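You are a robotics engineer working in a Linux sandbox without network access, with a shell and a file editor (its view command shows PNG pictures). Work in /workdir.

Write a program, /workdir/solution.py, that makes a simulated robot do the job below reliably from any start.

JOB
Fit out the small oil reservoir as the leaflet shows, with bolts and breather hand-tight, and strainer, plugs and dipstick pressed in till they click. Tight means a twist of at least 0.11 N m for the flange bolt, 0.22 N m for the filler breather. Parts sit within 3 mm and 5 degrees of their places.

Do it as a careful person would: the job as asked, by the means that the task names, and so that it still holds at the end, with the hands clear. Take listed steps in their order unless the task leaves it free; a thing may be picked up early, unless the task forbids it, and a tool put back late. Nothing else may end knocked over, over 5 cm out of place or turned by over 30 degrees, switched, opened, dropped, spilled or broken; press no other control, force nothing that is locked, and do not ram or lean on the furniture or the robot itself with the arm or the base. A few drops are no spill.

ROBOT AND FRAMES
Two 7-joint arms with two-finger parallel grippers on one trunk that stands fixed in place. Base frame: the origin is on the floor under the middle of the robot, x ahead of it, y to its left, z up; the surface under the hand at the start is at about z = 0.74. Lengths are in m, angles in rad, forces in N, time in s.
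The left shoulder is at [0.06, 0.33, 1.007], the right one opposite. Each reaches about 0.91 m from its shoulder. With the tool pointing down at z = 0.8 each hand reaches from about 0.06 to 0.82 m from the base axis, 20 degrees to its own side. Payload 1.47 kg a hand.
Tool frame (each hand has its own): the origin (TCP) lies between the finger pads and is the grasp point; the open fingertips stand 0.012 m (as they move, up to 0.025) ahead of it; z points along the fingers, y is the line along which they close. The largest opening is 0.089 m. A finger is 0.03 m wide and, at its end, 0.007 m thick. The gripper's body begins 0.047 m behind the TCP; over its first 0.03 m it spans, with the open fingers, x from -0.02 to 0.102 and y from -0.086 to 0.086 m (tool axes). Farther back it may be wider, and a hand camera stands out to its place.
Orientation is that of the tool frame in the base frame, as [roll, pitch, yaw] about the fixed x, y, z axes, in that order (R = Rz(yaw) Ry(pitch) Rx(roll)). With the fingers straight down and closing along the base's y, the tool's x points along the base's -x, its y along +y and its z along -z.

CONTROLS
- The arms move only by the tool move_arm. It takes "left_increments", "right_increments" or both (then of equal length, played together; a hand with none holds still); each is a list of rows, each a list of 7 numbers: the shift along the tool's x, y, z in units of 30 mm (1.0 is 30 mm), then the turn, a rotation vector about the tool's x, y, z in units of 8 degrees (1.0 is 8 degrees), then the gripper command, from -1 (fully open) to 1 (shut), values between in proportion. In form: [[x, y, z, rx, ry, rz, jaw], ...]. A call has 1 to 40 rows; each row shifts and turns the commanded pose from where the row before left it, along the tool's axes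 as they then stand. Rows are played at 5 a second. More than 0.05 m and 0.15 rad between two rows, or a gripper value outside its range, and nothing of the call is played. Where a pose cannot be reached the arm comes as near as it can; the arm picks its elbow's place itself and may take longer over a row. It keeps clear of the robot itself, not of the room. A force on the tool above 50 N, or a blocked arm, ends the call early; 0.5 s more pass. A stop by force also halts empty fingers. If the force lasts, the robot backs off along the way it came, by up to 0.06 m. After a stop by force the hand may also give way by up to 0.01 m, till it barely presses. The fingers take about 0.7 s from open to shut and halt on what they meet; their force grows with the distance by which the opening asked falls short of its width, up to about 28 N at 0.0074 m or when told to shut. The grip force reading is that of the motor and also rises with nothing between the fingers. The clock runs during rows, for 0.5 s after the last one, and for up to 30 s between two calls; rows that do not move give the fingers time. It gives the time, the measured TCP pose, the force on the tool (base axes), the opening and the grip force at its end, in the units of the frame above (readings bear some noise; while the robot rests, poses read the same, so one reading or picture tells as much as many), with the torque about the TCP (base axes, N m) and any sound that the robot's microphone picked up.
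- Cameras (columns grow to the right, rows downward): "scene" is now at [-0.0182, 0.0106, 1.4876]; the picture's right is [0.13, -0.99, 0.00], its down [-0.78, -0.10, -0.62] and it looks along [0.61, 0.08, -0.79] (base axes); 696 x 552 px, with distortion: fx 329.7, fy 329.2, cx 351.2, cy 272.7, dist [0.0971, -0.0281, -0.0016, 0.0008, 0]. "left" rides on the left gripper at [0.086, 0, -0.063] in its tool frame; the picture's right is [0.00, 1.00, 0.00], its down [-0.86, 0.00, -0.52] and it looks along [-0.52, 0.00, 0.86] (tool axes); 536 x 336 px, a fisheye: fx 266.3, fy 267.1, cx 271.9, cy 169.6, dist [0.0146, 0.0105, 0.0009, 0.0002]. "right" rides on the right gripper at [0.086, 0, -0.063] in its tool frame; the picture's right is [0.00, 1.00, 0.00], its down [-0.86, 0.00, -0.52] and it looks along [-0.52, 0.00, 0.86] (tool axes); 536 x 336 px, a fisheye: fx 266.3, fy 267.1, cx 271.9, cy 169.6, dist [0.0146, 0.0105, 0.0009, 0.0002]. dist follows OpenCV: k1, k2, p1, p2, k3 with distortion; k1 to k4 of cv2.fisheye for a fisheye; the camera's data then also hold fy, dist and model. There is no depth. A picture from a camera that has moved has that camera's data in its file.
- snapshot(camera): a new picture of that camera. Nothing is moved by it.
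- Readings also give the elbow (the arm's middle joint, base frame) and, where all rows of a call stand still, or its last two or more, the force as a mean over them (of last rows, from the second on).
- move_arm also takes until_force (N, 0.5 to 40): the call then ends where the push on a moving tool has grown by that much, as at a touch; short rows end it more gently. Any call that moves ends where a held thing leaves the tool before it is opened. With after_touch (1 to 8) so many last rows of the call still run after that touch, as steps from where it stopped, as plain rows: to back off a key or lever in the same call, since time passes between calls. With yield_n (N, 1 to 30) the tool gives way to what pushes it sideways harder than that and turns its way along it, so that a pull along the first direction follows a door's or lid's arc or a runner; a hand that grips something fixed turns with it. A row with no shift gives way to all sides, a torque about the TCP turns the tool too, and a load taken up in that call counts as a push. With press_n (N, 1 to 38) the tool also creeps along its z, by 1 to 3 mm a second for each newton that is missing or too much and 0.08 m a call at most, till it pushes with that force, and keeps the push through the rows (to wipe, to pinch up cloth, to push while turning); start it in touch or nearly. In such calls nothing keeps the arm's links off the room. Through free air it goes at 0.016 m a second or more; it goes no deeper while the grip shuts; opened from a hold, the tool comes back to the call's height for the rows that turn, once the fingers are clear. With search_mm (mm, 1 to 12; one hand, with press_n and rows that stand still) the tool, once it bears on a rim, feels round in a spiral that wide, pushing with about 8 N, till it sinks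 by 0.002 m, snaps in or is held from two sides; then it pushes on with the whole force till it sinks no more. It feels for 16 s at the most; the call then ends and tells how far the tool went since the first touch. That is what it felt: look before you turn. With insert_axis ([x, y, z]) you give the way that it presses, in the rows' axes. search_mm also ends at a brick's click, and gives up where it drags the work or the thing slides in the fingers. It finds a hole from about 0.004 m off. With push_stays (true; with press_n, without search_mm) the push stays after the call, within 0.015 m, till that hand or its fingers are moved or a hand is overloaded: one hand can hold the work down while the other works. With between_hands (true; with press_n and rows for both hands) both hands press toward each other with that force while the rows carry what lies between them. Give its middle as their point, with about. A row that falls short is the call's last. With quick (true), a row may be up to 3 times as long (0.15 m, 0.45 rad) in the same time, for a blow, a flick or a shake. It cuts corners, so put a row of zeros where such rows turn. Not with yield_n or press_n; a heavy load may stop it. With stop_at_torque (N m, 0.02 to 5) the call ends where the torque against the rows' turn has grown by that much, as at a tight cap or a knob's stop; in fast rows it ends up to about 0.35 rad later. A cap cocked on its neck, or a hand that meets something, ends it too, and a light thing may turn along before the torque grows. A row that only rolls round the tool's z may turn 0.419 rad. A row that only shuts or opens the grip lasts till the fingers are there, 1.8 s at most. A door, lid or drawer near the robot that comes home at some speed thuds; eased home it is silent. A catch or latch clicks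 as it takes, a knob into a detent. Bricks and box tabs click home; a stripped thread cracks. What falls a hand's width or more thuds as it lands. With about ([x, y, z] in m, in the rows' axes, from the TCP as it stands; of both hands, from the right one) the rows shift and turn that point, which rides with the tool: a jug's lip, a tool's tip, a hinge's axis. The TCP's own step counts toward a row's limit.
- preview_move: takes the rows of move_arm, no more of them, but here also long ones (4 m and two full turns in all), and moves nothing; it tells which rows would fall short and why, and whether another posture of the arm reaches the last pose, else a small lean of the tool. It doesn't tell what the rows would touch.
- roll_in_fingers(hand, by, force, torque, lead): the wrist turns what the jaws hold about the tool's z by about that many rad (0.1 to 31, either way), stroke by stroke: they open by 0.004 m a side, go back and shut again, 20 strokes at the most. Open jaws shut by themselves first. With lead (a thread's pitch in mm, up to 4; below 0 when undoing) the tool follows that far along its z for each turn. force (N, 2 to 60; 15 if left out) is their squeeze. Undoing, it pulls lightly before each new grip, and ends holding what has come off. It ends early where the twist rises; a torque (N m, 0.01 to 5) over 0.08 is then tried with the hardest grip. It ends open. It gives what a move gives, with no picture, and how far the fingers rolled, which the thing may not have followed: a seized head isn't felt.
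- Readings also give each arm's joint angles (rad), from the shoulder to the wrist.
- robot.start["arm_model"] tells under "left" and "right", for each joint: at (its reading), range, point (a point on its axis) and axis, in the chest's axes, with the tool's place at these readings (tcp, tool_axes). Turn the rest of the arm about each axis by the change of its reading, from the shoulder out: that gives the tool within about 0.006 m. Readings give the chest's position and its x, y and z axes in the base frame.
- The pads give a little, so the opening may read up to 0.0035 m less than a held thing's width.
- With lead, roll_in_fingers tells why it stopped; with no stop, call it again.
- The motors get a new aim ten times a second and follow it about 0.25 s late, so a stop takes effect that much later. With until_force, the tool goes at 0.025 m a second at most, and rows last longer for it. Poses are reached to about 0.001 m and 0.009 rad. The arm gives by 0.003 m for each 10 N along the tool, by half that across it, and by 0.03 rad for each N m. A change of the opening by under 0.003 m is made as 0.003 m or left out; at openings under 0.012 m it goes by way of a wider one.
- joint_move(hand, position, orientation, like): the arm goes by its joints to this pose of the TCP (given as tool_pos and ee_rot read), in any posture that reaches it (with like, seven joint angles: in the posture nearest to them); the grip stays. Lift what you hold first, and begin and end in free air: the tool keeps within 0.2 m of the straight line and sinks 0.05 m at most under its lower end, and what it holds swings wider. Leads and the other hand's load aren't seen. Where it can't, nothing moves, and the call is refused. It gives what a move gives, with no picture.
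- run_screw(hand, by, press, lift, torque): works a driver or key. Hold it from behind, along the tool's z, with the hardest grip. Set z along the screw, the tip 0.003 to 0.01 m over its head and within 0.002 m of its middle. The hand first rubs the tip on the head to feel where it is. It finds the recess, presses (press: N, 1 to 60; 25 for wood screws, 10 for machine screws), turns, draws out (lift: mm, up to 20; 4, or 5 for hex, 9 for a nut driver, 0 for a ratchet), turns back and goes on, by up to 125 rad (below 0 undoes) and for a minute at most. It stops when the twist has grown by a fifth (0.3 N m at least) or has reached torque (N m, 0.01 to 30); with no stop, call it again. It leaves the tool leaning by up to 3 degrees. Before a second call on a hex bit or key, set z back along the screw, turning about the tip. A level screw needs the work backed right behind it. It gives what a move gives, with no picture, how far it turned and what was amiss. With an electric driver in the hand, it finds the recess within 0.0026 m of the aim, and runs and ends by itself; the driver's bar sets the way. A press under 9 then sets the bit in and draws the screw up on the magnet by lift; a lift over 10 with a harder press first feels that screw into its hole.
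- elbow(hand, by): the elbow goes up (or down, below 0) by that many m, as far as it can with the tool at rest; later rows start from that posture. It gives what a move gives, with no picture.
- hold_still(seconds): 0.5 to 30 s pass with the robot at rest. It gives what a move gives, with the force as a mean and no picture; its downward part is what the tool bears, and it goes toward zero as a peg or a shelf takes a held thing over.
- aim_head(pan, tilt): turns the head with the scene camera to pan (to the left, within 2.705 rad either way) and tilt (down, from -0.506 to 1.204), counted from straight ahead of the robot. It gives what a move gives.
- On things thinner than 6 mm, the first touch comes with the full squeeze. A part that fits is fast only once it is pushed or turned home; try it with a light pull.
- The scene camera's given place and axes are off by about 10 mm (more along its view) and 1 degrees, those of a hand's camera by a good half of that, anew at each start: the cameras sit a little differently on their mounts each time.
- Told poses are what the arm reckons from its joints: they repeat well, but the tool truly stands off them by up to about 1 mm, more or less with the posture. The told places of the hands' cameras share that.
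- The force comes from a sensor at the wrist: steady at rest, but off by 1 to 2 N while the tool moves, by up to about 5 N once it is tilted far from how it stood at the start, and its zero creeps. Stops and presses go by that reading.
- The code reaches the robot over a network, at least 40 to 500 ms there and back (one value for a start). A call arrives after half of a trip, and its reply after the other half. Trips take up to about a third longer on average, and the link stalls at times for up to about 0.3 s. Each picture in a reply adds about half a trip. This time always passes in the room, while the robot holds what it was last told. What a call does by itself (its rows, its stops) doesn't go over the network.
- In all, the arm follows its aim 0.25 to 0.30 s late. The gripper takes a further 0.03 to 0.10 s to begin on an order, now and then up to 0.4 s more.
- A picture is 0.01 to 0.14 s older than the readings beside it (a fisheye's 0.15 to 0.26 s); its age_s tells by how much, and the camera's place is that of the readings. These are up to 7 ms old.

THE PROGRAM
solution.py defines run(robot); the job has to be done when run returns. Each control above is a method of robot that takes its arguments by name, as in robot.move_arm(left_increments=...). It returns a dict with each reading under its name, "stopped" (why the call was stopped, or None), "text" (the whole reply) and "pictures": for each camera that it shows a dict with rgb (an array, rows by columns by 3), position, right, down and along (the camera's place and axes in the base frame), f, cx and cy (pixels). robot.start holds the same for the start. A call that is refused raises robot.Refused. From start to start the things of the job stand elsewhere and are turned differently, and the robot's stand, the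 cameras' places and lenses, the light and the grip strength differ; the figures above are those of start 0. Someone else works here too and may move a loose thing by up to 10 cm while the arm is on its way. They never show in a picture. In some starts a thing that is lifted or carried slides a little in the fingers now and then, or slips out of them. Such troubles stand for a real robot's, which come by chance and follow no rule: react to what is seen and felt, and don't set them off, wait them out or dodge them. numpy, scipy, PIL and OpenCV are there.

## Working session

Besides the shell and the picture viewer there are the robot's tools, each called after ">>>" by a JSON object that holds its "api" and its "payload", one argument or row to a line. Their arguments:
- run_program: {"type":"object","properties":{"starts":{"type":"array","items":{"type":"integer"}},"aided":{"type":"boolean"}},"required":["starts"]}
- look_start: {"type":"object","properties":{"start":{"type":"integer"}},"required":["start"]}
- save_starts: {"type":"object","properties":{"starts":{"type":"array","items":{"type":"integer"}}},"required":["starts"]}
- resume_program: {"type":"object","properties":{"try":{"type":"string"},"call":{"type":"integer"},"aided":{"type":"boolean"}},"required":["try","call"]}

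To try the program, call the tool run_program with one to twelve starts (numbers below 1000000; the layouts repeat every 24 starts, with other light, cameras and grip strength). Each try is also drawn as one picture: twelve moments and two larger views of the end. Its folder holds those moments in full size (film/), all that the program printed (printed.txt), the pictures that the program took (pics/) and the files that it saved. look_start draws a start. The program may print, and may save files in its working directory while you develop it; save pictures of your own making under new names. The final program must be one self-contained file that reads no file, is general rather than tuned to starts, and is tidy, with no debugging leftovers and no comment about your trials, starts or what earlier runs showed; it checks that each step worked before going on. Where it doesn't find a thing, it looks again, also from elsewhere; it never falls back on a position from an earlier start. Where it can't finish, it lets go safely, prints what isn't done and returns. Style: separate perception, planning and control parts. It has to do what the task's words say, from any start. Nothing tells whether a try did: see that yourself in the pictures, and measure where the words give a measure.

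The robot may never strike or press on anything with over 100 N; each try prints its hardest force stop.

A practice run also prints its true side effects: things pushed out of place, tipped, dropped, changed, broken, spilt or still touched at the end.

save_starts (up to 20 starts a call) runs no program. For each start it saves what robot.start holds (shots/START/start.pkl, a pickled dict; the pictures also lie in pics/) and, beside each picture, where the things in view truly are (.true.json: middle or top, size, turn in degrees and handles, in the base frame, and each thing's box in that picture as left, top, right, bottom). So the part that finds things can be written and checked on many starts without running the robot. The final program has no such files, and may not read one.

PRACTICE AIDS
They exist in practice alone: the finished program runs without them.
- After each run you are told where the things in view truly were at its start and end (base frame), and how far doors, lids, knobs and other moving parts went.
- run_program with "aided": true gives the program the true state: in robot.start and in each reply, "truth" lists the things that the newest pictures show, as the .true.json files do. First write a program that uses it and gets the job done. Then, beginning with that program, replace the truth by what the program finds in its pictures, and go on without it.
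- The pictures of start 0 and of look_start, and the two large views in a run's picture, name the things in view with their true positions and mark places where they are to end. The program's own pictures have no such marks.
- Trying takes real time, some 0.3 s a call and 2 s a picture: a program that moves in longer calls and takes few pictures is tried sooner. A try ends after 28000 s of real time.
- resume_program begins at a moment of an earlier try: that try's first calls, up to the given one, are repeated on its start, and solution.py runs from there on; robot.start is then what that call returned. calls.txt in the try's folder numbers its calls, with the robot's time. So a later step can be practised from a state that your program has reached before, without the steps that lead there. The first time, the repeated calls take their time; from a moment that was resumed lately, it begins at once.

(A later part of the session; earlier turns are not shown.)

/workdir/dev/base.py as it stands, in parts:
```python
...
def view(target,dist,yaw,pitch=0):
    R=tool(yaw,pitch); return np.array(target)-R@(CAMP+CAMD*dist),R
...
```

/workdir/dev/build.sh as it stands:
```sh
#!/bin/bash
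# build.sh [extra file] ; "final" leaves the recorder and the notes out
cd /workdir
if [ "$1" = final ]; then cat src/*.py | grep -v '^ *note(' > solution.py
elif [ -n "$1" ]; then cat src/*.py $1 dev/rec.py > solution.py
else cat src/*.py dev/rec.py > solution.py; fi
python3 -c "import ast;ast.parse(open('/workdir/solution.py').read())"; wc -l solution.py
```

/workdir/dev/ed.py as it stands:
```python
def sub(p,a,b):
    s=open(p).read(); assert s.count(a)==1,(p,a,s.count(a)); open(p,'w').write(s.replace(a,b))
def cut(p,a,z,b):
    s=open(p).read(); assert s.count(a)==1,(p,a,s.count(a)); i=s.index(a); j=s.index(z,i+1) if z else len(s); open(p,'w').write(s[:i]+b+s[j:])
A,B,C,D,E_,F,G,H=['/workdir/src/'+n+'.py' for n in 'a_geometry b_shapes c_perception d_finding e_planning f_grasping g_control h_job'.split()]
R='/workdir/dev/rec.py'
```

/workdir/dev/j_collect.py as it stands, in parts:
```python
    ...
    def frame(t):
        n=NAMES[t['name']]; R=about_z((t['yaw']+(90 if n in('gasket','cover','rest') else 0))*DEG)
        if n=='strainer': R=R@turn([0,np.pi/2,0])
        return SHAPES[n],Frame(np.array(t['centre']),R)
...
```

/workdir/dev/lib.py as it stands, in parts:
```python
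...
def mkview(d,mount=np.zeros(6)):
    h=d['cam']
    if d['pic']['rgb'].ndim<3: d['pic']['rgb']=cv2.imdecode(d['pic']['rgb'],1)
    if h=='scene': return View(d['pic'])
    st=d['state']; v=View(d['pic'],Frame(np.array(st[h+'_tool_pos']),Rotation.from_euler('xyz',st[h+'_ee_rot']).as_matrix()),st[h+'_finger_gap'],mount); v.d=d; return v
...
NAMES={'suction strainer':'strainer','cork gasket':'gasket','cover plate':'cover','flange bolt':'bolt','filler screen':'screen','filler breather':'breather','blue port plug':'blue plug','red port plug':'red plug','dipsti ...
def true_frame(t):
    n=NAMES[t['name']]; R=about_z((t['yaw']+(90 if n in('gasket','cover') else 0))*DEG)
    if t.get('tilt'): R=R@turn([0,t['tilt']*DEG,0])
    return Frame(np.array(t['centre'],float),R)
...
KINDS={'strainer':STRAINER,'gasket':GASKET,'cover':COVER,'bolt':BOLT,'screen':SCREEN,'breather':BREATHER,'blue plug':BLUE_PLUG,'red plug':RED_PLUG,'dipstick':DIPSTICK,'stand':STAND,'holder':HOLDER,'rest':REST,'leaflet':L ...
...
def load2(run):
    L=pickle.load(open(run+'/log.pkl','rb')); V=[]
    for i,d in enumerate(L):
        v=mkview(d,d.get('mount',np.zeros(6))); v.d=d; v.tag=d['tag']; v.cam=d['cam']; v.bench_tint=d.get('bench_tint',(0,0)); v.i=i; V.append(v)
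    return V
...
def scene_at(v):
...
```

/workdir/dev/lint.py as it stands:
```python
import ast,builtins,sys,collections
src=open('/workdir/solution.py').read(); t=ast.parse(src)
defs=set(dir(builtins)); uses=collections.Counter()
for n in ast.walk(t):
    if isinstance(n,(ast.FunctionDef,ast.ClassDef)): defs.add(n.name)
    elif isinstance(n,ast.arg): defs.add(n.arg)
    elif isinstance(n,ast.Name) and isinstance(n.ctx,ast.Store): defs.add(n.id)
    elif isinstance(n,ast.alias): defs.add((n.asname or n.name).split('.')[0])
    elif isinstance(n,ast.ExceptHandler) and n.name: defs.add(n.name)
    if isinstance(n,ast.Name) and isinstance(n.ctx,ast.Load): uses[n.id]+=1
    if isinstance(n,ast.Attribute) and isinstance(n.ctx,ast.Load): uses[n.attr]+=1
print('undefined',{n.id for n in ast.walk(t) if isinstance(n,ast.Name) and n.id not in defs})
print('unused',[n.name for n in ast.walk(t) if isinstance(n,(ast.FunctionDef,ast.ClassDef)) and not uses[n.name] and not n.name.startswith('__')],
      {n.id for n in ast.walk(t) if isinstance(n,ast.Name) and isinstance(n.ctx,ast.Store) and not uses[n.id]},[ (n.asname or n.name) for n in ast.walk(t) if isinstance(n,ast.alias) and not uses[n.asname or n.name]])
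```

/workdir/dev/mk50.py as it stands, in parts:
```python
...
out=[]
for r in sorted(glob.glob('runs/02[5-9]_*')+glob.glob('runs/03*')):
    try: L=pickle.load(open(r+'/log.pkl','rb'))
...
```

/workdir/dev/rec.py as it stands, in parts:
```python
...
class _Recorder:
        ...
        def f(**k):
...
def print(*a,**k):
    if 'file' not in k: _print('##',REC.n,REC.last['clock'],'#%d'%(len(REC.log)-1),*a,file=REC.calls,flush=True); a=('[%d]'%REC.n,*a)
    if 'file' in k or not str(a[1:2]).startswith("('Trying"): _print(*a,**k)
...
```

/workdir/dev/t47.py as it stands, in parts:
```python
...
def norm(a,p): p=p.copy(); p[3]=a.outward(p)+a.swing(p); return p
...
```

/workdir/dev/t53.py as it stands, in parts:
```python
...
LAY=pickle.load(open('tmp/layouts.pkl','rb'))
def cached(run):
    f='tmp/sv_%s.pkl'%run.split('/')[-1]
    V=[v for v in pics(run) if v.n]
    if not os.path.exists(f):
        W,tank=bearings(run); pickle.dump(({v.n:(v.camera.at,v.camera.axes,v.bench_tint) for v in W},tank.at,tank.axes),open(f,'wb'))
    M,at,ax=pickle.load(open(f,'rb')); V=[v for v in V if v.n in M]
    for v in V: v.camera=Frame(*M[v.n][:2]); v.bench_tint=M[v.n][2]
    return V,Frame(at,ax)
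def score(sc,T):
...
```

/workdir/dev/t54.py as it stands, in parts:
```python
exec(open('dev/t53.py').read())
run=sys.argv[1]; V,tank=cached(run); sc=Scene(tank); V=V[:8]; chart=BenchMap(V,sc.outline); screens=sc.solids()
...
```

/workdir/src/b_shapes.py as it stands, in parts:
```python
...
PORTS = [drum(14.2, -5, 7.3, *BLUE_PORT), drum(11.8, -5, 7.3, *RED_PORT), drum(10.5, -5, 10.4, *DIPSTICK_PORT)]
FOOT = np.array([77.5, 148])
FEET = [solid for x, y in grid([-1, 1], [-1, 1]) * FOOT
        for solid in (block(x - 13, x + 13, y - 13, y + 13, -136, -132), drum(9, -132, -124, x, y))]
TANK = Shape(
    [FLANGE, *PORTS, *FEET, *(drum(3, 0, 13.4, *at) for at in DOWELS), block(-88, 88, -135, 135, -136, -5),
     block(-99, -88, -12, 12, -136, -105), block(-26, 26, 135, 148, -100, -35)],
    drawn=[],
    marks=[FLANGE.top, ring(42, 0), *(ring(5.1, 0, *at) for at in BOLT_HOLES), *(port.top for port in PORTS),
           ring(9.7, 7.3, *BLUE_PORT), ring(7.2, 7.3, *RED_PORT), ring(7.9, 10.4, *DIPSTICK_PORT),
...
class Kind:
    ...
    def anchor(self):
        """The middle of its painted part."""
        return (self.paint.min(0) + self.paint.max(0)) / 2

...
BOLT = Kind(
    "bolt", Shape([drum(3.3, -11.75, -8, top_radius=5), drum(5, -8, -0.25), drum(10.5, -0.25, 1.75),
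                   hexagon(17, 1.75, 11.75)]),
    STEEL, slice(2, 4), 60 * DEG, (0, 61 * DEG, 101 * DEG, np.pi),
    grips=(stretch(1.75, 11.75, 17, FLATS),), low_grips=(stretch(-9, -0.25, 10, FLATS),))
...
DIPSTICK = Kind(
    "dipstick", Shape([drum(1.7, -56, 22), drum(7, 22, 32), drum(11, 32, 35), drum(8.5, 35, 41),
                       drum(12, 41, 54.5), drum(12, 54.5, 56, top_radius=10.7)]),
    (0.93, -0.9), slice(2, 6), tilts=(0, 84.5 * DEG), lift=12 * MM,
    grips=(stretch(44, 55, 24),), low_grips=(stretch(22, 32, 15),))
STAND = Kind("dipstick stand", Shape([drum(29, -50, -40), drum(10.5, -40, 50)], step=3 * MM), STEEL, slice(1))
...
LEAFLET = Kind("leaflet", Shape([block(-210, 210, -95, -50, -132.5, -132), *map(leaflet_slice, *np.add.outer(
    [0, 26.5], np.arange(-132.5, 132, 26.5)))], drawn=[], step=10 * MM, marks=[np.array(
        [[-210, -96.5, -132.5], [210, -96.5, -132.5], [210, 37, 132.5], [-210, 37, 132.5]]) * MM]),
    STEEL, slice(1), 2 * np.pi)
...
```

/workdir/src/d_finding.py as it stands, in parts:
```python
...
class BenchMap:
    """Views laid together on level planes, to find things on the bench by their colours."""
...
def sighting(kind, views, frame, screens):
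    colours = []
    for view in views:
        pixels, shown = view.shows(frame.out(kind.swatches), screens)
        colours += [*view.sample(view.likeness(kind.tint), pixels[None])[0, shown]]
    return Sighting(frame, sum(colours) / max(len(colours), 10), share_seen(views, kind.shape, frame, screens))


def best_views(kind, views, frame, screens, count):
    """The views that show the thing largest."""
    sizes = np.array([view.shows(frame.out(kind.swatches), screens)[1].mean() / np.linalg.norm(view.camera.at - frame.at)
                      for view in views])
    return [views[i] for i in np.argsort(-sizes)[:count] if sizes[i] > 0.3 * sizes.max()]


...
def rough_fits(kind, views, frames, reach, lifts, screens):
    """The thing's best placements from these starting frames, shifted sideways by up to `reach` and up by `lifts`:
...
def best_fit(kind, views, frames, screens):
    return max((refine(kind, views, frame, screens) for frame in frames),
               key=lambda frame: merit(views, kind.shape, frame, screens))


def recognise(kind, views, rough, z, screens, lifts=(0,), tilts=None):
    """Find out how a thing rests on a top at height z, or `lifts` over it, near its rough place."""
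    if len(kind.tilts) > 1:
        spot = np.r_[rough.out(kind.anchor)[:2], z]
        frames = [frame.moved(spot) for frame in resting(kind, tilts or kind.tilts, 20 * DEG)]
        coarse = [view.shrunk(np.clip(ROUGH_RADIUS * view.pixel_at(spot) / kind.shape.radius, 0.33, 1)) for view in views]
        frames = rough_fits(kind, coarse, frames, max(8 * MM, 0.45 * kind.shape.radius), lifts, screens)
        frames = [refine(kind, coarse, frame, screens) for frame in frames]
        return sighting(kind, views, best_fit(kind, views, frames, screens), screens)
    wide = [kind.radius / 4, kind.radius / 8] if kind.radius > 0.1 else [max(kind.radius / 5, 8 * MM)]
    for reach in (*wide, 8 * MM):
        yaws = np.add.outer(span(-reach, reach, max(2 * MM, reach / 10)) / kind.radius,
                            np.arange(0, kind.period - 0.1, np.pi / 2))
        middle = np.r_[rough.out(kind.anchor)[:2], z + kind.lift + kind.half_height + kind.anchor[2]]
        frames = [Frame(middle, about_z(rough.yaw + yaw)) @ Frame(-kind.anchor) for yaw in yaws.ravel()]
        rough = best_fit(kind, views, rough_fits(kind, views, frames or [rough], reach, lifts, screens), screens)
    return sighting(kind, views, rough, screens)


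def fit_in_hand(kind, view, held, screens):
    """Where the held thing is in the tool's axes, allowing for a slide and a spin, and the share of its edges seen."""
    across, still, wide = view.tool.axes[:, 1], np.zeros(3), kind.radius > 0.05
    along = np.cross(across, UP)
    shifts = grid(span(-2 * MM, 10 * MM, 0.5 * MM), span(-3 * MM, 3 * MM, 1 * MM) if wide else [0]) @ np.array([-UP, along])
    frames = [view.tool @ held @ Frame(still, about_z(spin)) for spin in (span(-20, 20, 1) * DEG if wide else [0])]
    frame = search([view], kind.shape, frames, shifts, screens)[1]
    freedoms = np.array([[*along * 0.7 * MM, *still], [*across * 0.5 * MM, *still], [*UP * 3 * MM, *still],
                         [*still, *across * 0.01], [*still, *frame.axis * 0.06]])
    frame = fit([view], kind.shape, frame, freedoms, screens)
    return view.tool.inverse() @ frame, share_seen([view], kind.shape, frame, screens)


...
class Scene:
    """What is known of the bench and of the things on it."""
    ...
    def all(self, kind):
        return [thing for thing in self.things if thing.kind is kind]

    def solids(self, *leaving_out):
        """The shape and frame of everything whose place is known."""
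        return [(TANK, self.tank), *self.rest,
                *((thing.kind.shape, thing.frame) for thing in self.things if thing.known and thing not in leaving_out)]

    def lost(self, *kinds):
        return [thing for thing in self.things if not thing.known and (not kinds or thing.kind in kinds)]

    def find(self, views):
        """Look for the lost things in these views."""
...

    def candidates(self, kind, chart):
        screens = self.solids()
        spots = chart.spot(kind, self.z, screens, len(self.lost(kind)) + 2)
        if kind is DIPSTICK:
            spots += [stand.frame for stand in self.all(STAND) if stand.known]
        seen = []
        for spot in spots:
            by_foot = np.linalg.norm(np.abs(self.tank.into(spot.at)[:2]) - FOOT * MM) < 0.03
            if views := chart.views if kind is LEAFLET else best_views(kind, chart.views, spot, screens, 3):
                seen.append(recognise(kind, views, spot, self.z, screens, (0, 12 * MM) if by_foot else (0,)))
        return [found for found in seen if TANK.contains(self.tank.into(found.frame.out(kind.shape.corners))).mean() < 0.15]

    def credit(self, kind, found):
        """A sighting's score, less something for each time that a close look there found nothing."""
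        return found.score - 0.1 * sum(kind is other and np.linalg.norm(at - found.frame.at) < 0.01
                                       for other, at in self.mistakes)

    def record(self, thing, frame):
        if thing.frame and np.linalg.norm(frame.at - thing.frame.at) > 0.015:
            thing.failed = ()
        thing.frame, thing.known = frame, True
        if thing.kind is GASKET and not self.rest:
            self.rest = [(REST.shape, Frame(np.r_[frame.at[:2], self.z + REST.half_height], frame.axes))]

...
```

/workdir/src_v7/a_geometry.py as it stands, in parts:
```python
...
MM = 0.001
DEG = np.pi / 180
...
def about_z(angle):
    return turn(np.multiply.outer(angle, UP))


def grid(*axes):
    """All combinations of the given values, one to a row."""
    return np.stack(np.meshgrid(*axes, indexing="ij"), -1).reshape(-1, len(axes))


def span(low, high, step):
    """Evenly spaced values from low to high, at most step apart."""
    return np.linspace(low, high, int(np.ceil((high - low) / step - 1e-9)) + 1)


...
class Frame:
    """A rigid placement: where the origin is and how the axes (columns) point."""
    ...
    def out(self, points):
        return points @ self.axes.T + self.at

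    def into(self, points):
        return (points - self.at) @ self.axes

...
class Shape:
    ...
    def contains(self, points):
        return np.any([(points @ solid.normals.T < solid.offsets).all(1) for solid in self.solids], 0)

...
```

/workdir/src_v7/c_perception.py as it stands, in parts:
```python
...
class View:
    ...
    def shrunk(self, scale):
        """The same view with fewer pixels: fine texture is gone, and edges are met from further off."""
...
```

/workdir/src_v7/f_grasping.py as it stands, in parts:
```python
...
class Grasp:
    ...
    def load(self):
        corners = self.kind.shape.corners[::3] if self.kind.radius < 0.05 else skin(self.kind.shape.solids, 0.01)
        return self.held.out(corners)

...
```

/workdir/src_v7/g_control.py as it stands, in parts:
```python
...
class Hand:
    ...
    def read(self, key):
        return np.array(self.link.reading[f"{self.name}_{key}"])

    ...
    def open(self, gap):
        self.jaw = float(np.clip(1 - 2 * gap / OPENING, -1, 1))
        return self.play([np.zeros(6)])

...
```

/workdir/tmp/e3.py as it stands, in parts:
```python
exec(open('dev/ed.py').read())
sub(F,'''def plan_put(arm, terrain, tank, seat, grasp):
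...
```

```bash
cd /workdir && export OMP_NUM_THREADS=1; ls -d runs/02[4-9]_* runs/03* | wc -l; du -sh runs; cat > dev/t55.py <<'E'
# leaflet only
exec(open('dev/t53.py').read())
if len(sys.argv)>2: exec(open(sys.argv[2]).read())
R=sorted(glob.glob('runs/02[5-9]_*')+glob.glob('runs/03*'))[int(sys.argv[1])::2]; out=[]; t0=time.time()
for run in R:
    try: V,tank=cached(run)
    except Exception as e: print(run,repr(e)); continue
    sc=Scene(tank); V=V[:8]; chart=BenchMap(V,sc.outline)
    T=true_frame([t for t in LAY[int(run.split('start')[1])%24][1] if t['name']=='leaflet'][0])
    C=sorted(sc.candidates(LEAFLET,chart),key=lambda f:-f.score)
    print(run[5:8],run[-3:],' '.join('%d/%.2f'%(np.linalg.norm(f.frame.at-T.at)*1e3,f.score) for f in C),end=' | ',flush=True)
print('%.0fs each'%((time.time()-t0)/len(R)))
E
(python3 dev/t55.py 0 > tmp/o1 2>&1 &  python3 dev/t55.py 1 > tmp/o2 2>&1; wait); cat tmp/o1 tmp/o2
```

```text
54
2.3G	runs
runs/025_start132 IndexError('list index out of range')
runs/025_start134 IndexError('list index out of range')
runs/025_start136 IndexError('list index out of range')
runs/025_start138 IndexError('list index out of range')
runs/025_start140 IndexError('list index out of range')
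runs/025_start142 IndexError('list index out of range')
runs/026_start144 IndexError('list index out of range')
runs/026_start146 IndexError('list index out of range')
runs/026_start148 IndexError('list index out of range')
runs/026_start150 IndexError('list index out of range')
runs/026_start152 IndexError('list index out of range')
runs/026_start154 IndexError('list index out of range')
runs/027_start132 IndexError('list index out of range')
runs/027_start147 IndexError('list index out of range')
runs/027_start154 IndexError('list index out of range')
runs/027_start156 IndexError('list index out of range')
028 159 0/0.75 35/0.65 128/0.38 | 028 165 2/0.68 726/0.52 447/0.37 | 028 172 137/0.67 1/0.64 481/0.23 | 028 185 2/0.66 171/0.42 | 029 300 0/0.68 0/0.68 529/0.23 | 029 302 2/0.73 383/0.28 374/0.27 | 029 304 0/0.70 1/0.69 29/0.53 | 029 306 0/0.73 34/0.62 41/0.54 | 029 308 1/0.75 164/0.57 116/0.45 | 029 310 1/0.66 1/0.66 288/0.63 | 030 311 35/0.61 59/0.55 156/0.42 | 6s each
runs/025_start133 IndexError('list index out of range')
runs/025_start135 IndexError('list index out of range')
runs/025_start137 IndexError('list index out of range')
runs/025_start139 IndexError('list index out of range')
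runs/025_start141 IndexError('list index out of range')
runs/025_start143 IndexError('list index out of range')
runs/026_start145 IndexError('list index out of range')
runs/026_start147 IndexError('list index out of range')
runs/026_start149 IndexError('list index out of range')
runs/026_start151 IndexError('list index out of range')
runs/026_start153 IndexError('list index out of range')
runs/026_start155 IndexError('list index out of range')
runs/027_start145 IndexError('list index out of range')
runs/027_start153 IndexError('list index out of range')
runs/027_start155 IndexError('list index out of range')
runs/027_start161 IndexError('list index out of range')
028 160 1/0.67 10/0.57 35/0.57 | 028 169 0/0.76 34/0.67 193/0.30 | 028 176 1/0.73 105/0.63 120/0.42 | 028 187 1/0.68 2/0.68 50/0.43 | 029 301 35/0.58 34/0.58 | 029 303 1/0.70 35/0.60 127/0.41 | 029 305 1/0.65 1/0.65 162/0.57 | 029 307 1/0.70 1/0.70 46/0.57 | 029 309 2/0.69 751/0.52 462/0.26 | 029 311 34/0.63 95/0.58 106/0.56 | 5s each
```

```bash
cd /workdir && export OMP_NUM_THREADS=1; python3 - <<'E'
exec(open('dev/ed.py').read())
sub('dev/t53.py','''def cached(run):
''','''def from_log(run):
    f='tmp/sl_%s.pkl'%run.split('/')[-1]
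    if not os.path.exists(f):
        L=pickle.load(open(run+'/log.pkl','rb')); k=next(i for i,d in enumerate(L) if d['cam']=='left' and L[i-1]['cam']=='right' and i); pickle.dump(L[k:k+8],open(f,'wb'))
    L=pickle.load(open(f,'rb')); V=[mkview(d,d['mount']) for d in L]
    for v in V: v.bench_tint=v.d['bench_tint']; v.n=v.d['n']
    t=L[-1]['tank']; return V,Frame(t[0],about_z(t[1]))
def cached(run):
    if os.path.exists(run+'/log.pkl'): return from_log(run)
''')
sub('dev/t55.py',"'%d/%.2f'%(np.linalg.norm(f.frame.at-T.at)*1e3,f.score)","'%d/%.2f/%.2f'%(np.linalg.norm(f.frame.at-T.at)*1e3,f.colour,f.edges)")
cut(D,"    wide = [kind.radius / 4, kind.radius / 8]","    return sighting(kind, views, rough, screens)",'''    wide = [kind.radius / 4, kind.radius / 8] if kind.radius > 0.1 else [max(kind.radius / 5, 8 * MM)]
    for reach in (*wide, 8 * MM):
        coarse = [view.shrunk(0.014 / reach) for view in views] if kind is LEAFLET and reach > 0.014 else views
        yaws = np.add.outer(span(-reach, reach, max(2 * MM, reach / 10)) / kind.radius,
                            np.arange(0, kind.period - 0.1, np.pi / 2))
        middle = np.r_[rough.out(kind.anchor)[:2], z + kind.lift + kind.half_height + kind.anchor[2]]
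        frames = [Frame(middle, about_z(rough.yaw + yaw)) @ Frame(-kind.anchor) for yaw in yaws.ravel()]
        rough = best_fit(kind, coarse, rough_fits(kind, coarse, frames or [rough], reach, lifts, screens), screens)
''')
E
(python3 dev/t55.py 0 > tmp/o1 2>&1 &  python3 dev/t55.py 1 > tmp/o2 2>&1; wait); cat tmp/o1 tmp/o2 | sed 's/0\././g'
```

```text
runs/025_start132 IndexError('list index out of range')
025 134 1/.82/.68 1/.82/.68 400/.30/.23 | 025 136 0/.84/.67 0/.84/.67 0/.84/.67 | 025 138 1/.86/.69 96/.86/.58 33/.83/.55 | 025 140 0/.88/.70 161/.73/.54 225/.02/.35 | runs/025_start142 IndexError('list index out of range')
026 144 0/.78/.66 112/.45/.39 496/.20/.44 | 026 146 1/.87/.73 110/.63/.46 128/.57/.32 | 026 148 1/.80/.49 1/.80/.49 492/.20/.21 | 026 150 1/.79/.65 70/.61/.31 387/.09/.26 | 026 152 2/.90/.67 132/.80/.51 102/.38/.23 | runs/026_start154 IndexError('list index out of range')
027 132 1/.83/.63 33/.81/.50 | 027 147 1/.75/.64 36/.70/.54 407/.00/.48 | runs/027_start154 IndexError('list index out of range')
027 156 1/.83/.61 1/.82/.61 106/.77/.45 | 028 159 0/.89/.67 35/.84/.55 175/.46/.24 | 028 165 2/.79/.62 468/.17/.42 586/.15/.41 | 028 172 135/.64/.65 0/.77/.57 490/.24/.21 | 028 185 1/.83/.57 146/.59/.34 244/.02/.23 | 029 300 0/.78/.62 0/.79/.62 | 029 302 2/.81/.69 419/.33/.20 377/.25/.22 | 029 304 0/.87/.61 1/.86/.61 1/.86/.61 | 029 306 0/.79/.69 0/.79/.69 34/.76/.55 | 029 308 1/.85/.70 165/.75/.48 109/.62/.40 | 029 310 1/.79/.60 1/.79/.60 288/.81/.55 | 030 311 1/.88/.59 133/.73/.43 155/.57/.35 | 9s each
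025 133 1/.82/.60 1/.82/.60 100/.78/.48 | 025 135 1/.78/.65 34/.74/.56 56/.64/.42 | 025 137 2/.82/.56 168/.72/.39 154/.09/.25 | 025 139 1/.85/.76 1/.85/.76 94/.84/.52 | 025 141 1/.75/.67 461/.24/.47 588/.19/.32 | 025 143 2/.85/.64 135/.69/.46 157/.53/.32 | runs/026_start145 IndexError('list index out of range')
runs/026_start147 IndexError('list index out of range')
026 149 1/.89/.74 1/.89/.74 111/.61/.50 | 026 151 2/.79/.63 2/.79/.63 550/.27/.57 | runs/026_start153 IndexError('list index out of range')
runs/026_start155 IndexError('list index out of range')
027 145 3/.74/.71 485/.18/.63 430/.25/.42 | 027 153 1/.84/.73 134/.76/.55 142/.62/.39 | 027 155 0/.89/.75 106/.62/.44 | 027 161 1/.64/.64 169/.51/.37 | 028 160 1/.79/.60 1/.78/.60 34/.76/.47 | 028 169 0/.87/.70 35/.83/.59 235/.71/.36 | 028 176 0/.89/.66 216/.06/.48 110/.41/.25 | 028 187 2/.78/.63 2/.78/.63 120/.68/.36 | 029 301 2/.72/.61 2/.72/.60 385/.39/.13 | 029 303 1/.73/.68 35/.68/.57 113/.40/.31 | 029 305 1/.83/.56 1/.83/.56 146/.71/.43 | 029 307 1/.80/.65 1/.80/.65 134/.72/.49 | 029 309 2/.79/.64 578/.19/.35 468/.22/.30 | 029 311 3/.87/.62 132/.78/.47 104/.73/.30 | 8s each
```

```bash
cd /workdir && export OMP_NUM_THREADS=1; python3 - <<'E'
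exec(open('dev/ed.py').read())
cut(D,"    wide = [kind.radius / 4, kind.radius / 8]","def fit_in_hand",'''    wide = [kind.radius / 4, kind.radius / 8] if kind.radius > 0.1 else [max(kind.radius / 5, 8 * MM)]
    for reach in (*wide, 8 * MM):
        rough = upright_fit(kind, views, rough, z, reach, lifts, screens)
    return sighting(kind, views, rough, screens)


def recognise_leaflet(views, spots, z, screens):
    """Fit the leaflet from these rough places, at first in views so coarse that they do not show its print."""
    for reach, scale in ((52 * MM, 0.27), (26 * MM, 0.54), (8 * MM, 1)):
        coarse = [view.shrunk(scale) for view in views]
        spots = [upright_fit(LEAFLET, coarse, spot, z, reach, [0], screens) for spot in spots]
    return sighting(LEAFLET, views, best_fit(LEAFLET, views, spots, screens), screens)


''')
sub(D,"def recognise(kind, views, rough,",'''def upright_fit(kind, views, rough, z, reach, lifts, screens):
    """The best placement of a thing that only stands upright, within `reach` of its rough one or of a quarter turn of it."""
    yaws = np.add.outer(span(-reach, reach, max(2 * MM, reach / 10)) / kind.radius, np.arange(0, kind.period - 0.1, np.pi / 2))
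    middle = np.r_[rough.out(kind.anchor)[:2], z + kind.lift + kind.half_height + kind.anchor[2]]
    frames = [Frame(middle, about_z(rough.yaw + yaw)) @ Frame(-kind.anchor) for yaw in yaws.ravel()]
    return best_fit(kind, views, rough_fits(kind, views, frames or [rough], reach, lifts, screens), screens)


def recognise(kind, views, rough,''')
sub(D,"        if kind is DIPSTICK:\n            spots +=","        if kind is LEAFLET and spots:\n            return [recognise_leaflet(chart.views, spots, self.z, screens)]\n        if kind is DIPSTICK:\n            spots +=")
sub(D,"if views := chart.views if kind is LEAFLET else best_views","if views := best_views")
E
cat > dev/t56.py <<'E'
exec(open('dev/t53.py').read())
R=sorted(glob.glob('runs/02[5-9]_*')+glob.glob('runs/03*'))[::-1][int(sys.argv[1])::2]
for run in R:
    try: V,tank=cached(run)
    except Exception as e: continue
    sc=Scene(tank); sc.find(V[:8]); print(run[5:8],run[-3:],score(sc,LAY[int(run.split('start')[1])%24][1]) or '',end=' | ',flush=True)
E
(python3 dev/t56.py 0 > tmp/o1 2>&1 &  python3 dev/t56.py 1 > tmp/o2 2>&1; wait); cat tmp/o1 tmp/o2
```

```text
Still running in the background as job /tmp/bash_jobs.1000/1674f1c4dde1 (pid 4309).
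```

```bash
cd /workdir && cat tmp/o1 tmp/o2; df -h /workdir | tail -1
```

```text
030 311 ['no bolt'] | 029 310  | 029 308  | 029 306  | 029 304  | 029 302  | 029 300  | 028 185  | 028 172  | 028 165  | 028 159  | 027 156  | 027 147  | 027 132  | 026 152  | 026 150  | 026 148  | 026 146  | 026 144  | 025 140  | 025 138  | 025 136  | 025 134  | 029 311 ['bolt [-25, 526, -3]'] | 029 309  | 029 307 ['bolt [-174, 27, 0]'] | 029 305  | 029 303  | 029 301  | 028 187  | 028 176  | 028 169  | 028 160  | 027 161  | 027 155  | 027 153  | 027 145  | 026 151  | 026 149  | 025 143 ['bolt [-43, 25, -3]'] | 025 141  | 025 139  | 025 137  | 025 135  | 025 133  | /dev/vda        252G  4.3G   77G   6% /
```

```bash
cd /workdir && export OMP_NUM_THREADS=1; cat > dev/t57.py <<'E'
exec(open('dev/t53.py').read())
for run in sys.argv[1:]:
    if os.path.exists(run+'/log.pkl'):
        A=load2(run); sets=[A[9:17],A[17:25],A[25:33]]; sc=scene_at(A[34])
    else:
        V,tank=cached(run); sets=[V[:8]]; sc=Scene(tank)
    for t in sc.all(BOLT):
        if t.known and np.hypot(*(t.frame.at[:2]-[.753,-.212]))<.06: t.known=False
    screens=sc.solids()
    for V in sets:
        chart=BenchMap(V,sc.outline); print(run,[(f.frame.at.round(3).tolist(),round(f.frame.tilt/DEG),round(f.score,2)) for f in sc.candidates(BOLT,chart)])
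        for p in sc.tank.out(np.c_[grid([-1,1],[-1,1])*FOOT*MM,[-.112]*4]):
            s=Frame(p); vs=best_views(BOLT,V,s,screens,3)
            if vs: f=recognise(BOLT,vs,s,sc.z,screens,(0,.012)); print('   foot',p[:2].round(2),len(vs),((f.frame.at-p)*1e3).round(),round(f.frame.tilt/DEG),'%.2f %.2f %.2f'%(f.colour,f.edges,TANK.contains(sc.tank.into(f.frame.out(BOLT.shape.corners))).mean()))
E
python3 dev/t57.py runs/030_start311 runs/029_start311
```

```text
runs/030_start311 []
   foot [ 0.59 -0.21] 1 [  2.  -4. -15.] 60 0.70 0.46 0.60
   foot [0.59 0.09] 1 [ -9.   3. -15.] 60 0.67 0.49 0.31
   foot [ 0.75 -0.21] 2 [ 7. -4. -0.] 0 0.89 0.54 0.00
   foot [0.75 0.09] 2 [ -7.   6. -15.] 64 0.78 0.36 0.28
runs/030_start311 []
   foot [ 0.59 -0.21] 2 [  4.  -9. -12.] 0 0.71 0.42 0.45
   foot [0.59 0.09] 3 [ -8.  -5. -15.] 58 0.46 0.45 0.32
   foot [ 0.75 -0.21] 3 [ 6. -3. -1.] 0 0.75 0.55 0.09
   foot [0.75 0.09] 3 [  1.   4. -12.] 0 0.71 0.38 0.35
runs/030_start311 [([0.772, -0.201, 0.75], 98, np.float64(0.47))]
   foot [ 0.59 -0.21] 1 [  4.   2. -15.] 60 0.32 0.26 0.52
   foot [0.59 0.09] 3 [ -6.  -3. -15.] 65 0.78 0.43 0.40
   foot [ 0.75 -0.21] 2 [  7.  -8. -15.] 58 0.97 0.46 0.21
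   foot [0.75 0.09] 2 [ -1.   1. -12.] 0 0.80 0.51 0.52
runs/029_start311 [([0.451, -0.257, 0.749], 60, np.float64(0.57)), ([0.472, -0.407, 0.752], 0, np.float64(0.59)), ([0.637, -0.358, 0.752], 0, np.float64(0.56)), ([0.873, 0.359, 0.751], 96, np.float64(0.47)), ([0.864, 0.331, 0.751], 100, np.float64(0.29)), ([0.873, 0.357, 0.751], 96, np.float64(0.48))]
   foot [ 0.59 -0.21] 1 [  4.  -3. -15.] 58 0.63 0.43 0.47
   foot [0.59 0.09] 1 [ -7.   5. -15.] 59 0.70 0.51 0.34
   foot [ 0.75 -0.21] 3 [ 4. -4. -0.] 0 0.58 0.38 0.10
   foot [0.75 0.09] 3 [  1.  -1. -16.] 60 0.81 0.35 0.41
```

```bash
cd /workdir && export OMP_NUM_THREADS=1; python3 - <<'E'
exec(open('dev/ed.py').read())
cut(D,"    def candidates(self, kind, chart):","    def credit(",'''    def candidates(self, kind, chart):
        screens, feet = self.solids(), self.tank.out(np.array([(*at, -124) for at in FEET_AT]) * MM)
        spots = chart.spot(kind, self.z, screens, len(self.lost(kind)) + 2)
        if kind is LEAFLET and spots:
            return [recognise_leaflet(chart.views, spots, self.z, screens)]
        if kind is DIPSTICK:
            spots += [stand.frame for stand in self.all(STAND) if stand.known]
        if kind is BOLT:        # its colour does not set it off from the reservoir's feet
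            spots += map(Frame, feet)
        seen = []
        for spot in spots:
            by_foot = np.linalg.norm(feet - spot.at, axis=1).min() < 0.03
            if views := best_views(kind, chart.views, spot, screens, 3):
                seen.append(recognise(kind, views, spot, self.z, screens, (0, 12 * MM) if by_foot else (0,)))
        return [found for found in seen if not self.sunk(kind, found.frame)]

    def sunk(self, kind, frame):
        """Whether a thing in this place would reach well into the reservoir's walls or feet."""
        return TANK.contains(self.tank.into(frame.out(kind.shape.corners))).mean() > 0.15

''')
sub(D,"(*at, -124) for at","(*at, -112) for at")
sub(B,'''FOOT = np.array([77.5, 148])
FEET = [solid for x, y in grid([-1, 1], [-1, 1]) * FOOT
''','''FEET_AT = grid([-77.5, 77.5], [-148, 148])
FEET = [solid for x, y in FEET_AT
''')
E
sed -n '/def contains/,/^$/p' src/a_geometry.py
cat > dev/t58.py <<'E'
# false bolts on the feet
exec(open('dev/t53.py').read())
exec(open('dev/t47.py').read().split("st=pickle")[0].split("cv2.setNumThreads(1)")[1])
def true_scene(lay,tank):
    sc=Scene(tank)
    for t in LAY[lay][1]:
        k=KINDS.get(NAMES.get(t['name'])); free=[x for x in sc.all(k) if not x.known]
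        if free and k is not BOLT: sc.record(free[0],true_frame(t))
    return sc
R=sorted(glob.glob('runs/02[5-9]_*')+glob.glob('runs/03*'))[::-1][int(sys.argv[1])::2]
for run in R:
    try: V,tank=cached(run)
    except Exception as e: continue
    lay=int(run.split('start')[1])%24; sc=true_scene(lay,tank); chart=BenchMap(V[:8],sc.outline); chart.spot=lambda *a:[]
    B=np.array([t['centre'] for t in LAY[lay][1] if t['name']=='flange bolt'])
    print(run[-3:],*['%d:%d/%d/%.2f'%(np.linalg.norm(B-f.frame.at,axis=1).min()*1e3,f.frame.tilt/DEG,(f.frame.at[2]-sc.z)*1e3,f.score) for f in sc.candidates(BOLT,chart) if f.score>.38],end=' | ',flush=True)
E
(python3 dev/t58.py 0 > tmp/o1 2>&1 &  python3 dev/t58.py 1 > tmp/o2 2>&1; wait); cat tmp/o1 tmp/o2
```

```text
    def contains(self, points):
        return np.any([(points @ solid.normals.T < solid.offsets).all(1) for solid in self.solids], 0)

311 0:0/23/0.65 | 310 | 308 | 306 | 304 | 302 | 300 | 185 | 172 | 165 | 159 392:62/21/0.46 | 156 | 147 352:61/21/0.48 | 132 | 152 | 150 | 148 | 146 | 144 | 140 | 138 | 136 173:58/21/0.42 | 134 | 311 1:0/23/0.63 | 309 | 307 | 305 | 303 | 301 | 187 | 176 | 169 92:61/21/0.42 | 160 | 161 | 155 | 153 | 145 | 151 | 149 | 143 1:0/24/0.64 | 141 | 139 | 137 | 135 | 133 | 
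```

```bash
cd /workdir && export OMP_NUM_THREADS=1; python3 - <<'E'
exec(open('dev/ed.py').read())
cut(D,"        return [found for found in seen if not self.sunk","    def credit(",'''        return [found for found in seen if self.plausible(kind, found.frame)]

    def plausible(self, kind, frame):
        """Whether a thing can rest like this: outside the reservoir's walls and feet, and on its end if on a foot."""
        corners = frame.out(kind.shape.corners)
        perched = corners[:, 2].min() > self.z + 8 * MM and np.sin(frame.tilt) > 0.1
        return not perched and TANK.contains(self.tank.into(corners)).mean() < 0.15

''')
E
(python3 dev/t58.py 0 > tmp/o1 2>&1 &  python3 dev/t58.py 1 > tmp/o2 2>&1; wait); cat tmp/o1 tmp/o2; python3 dev/lint.py
```

```text
311 0:0/23/0.65 | 310 | 308 | 306 | 304 | 302 | 300 | 185 | 172 | 165 | 159 | 156 | 147 | 132 | 152 | 150 | 148 | 146 | 144 | 140 | 138 | 136 | 134 | 311 1:0/23/0.63 | 309 | 307 | 305 | 303 | 301 | 187 | 176 | 169 | 160 | 161 | 155 | 153 | 145 | 151 | 149 | 143 1:0/24/0.64 | 141 | 139 | 137 | 135 | 133 | undefined set()
unused [] {'_'} []
```

```bash
cd /workdir && cp -r src src_v8 && dev/build.sh final && grep -n "note(" solution.py | head -3
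```

```text
2390 solution.py
```

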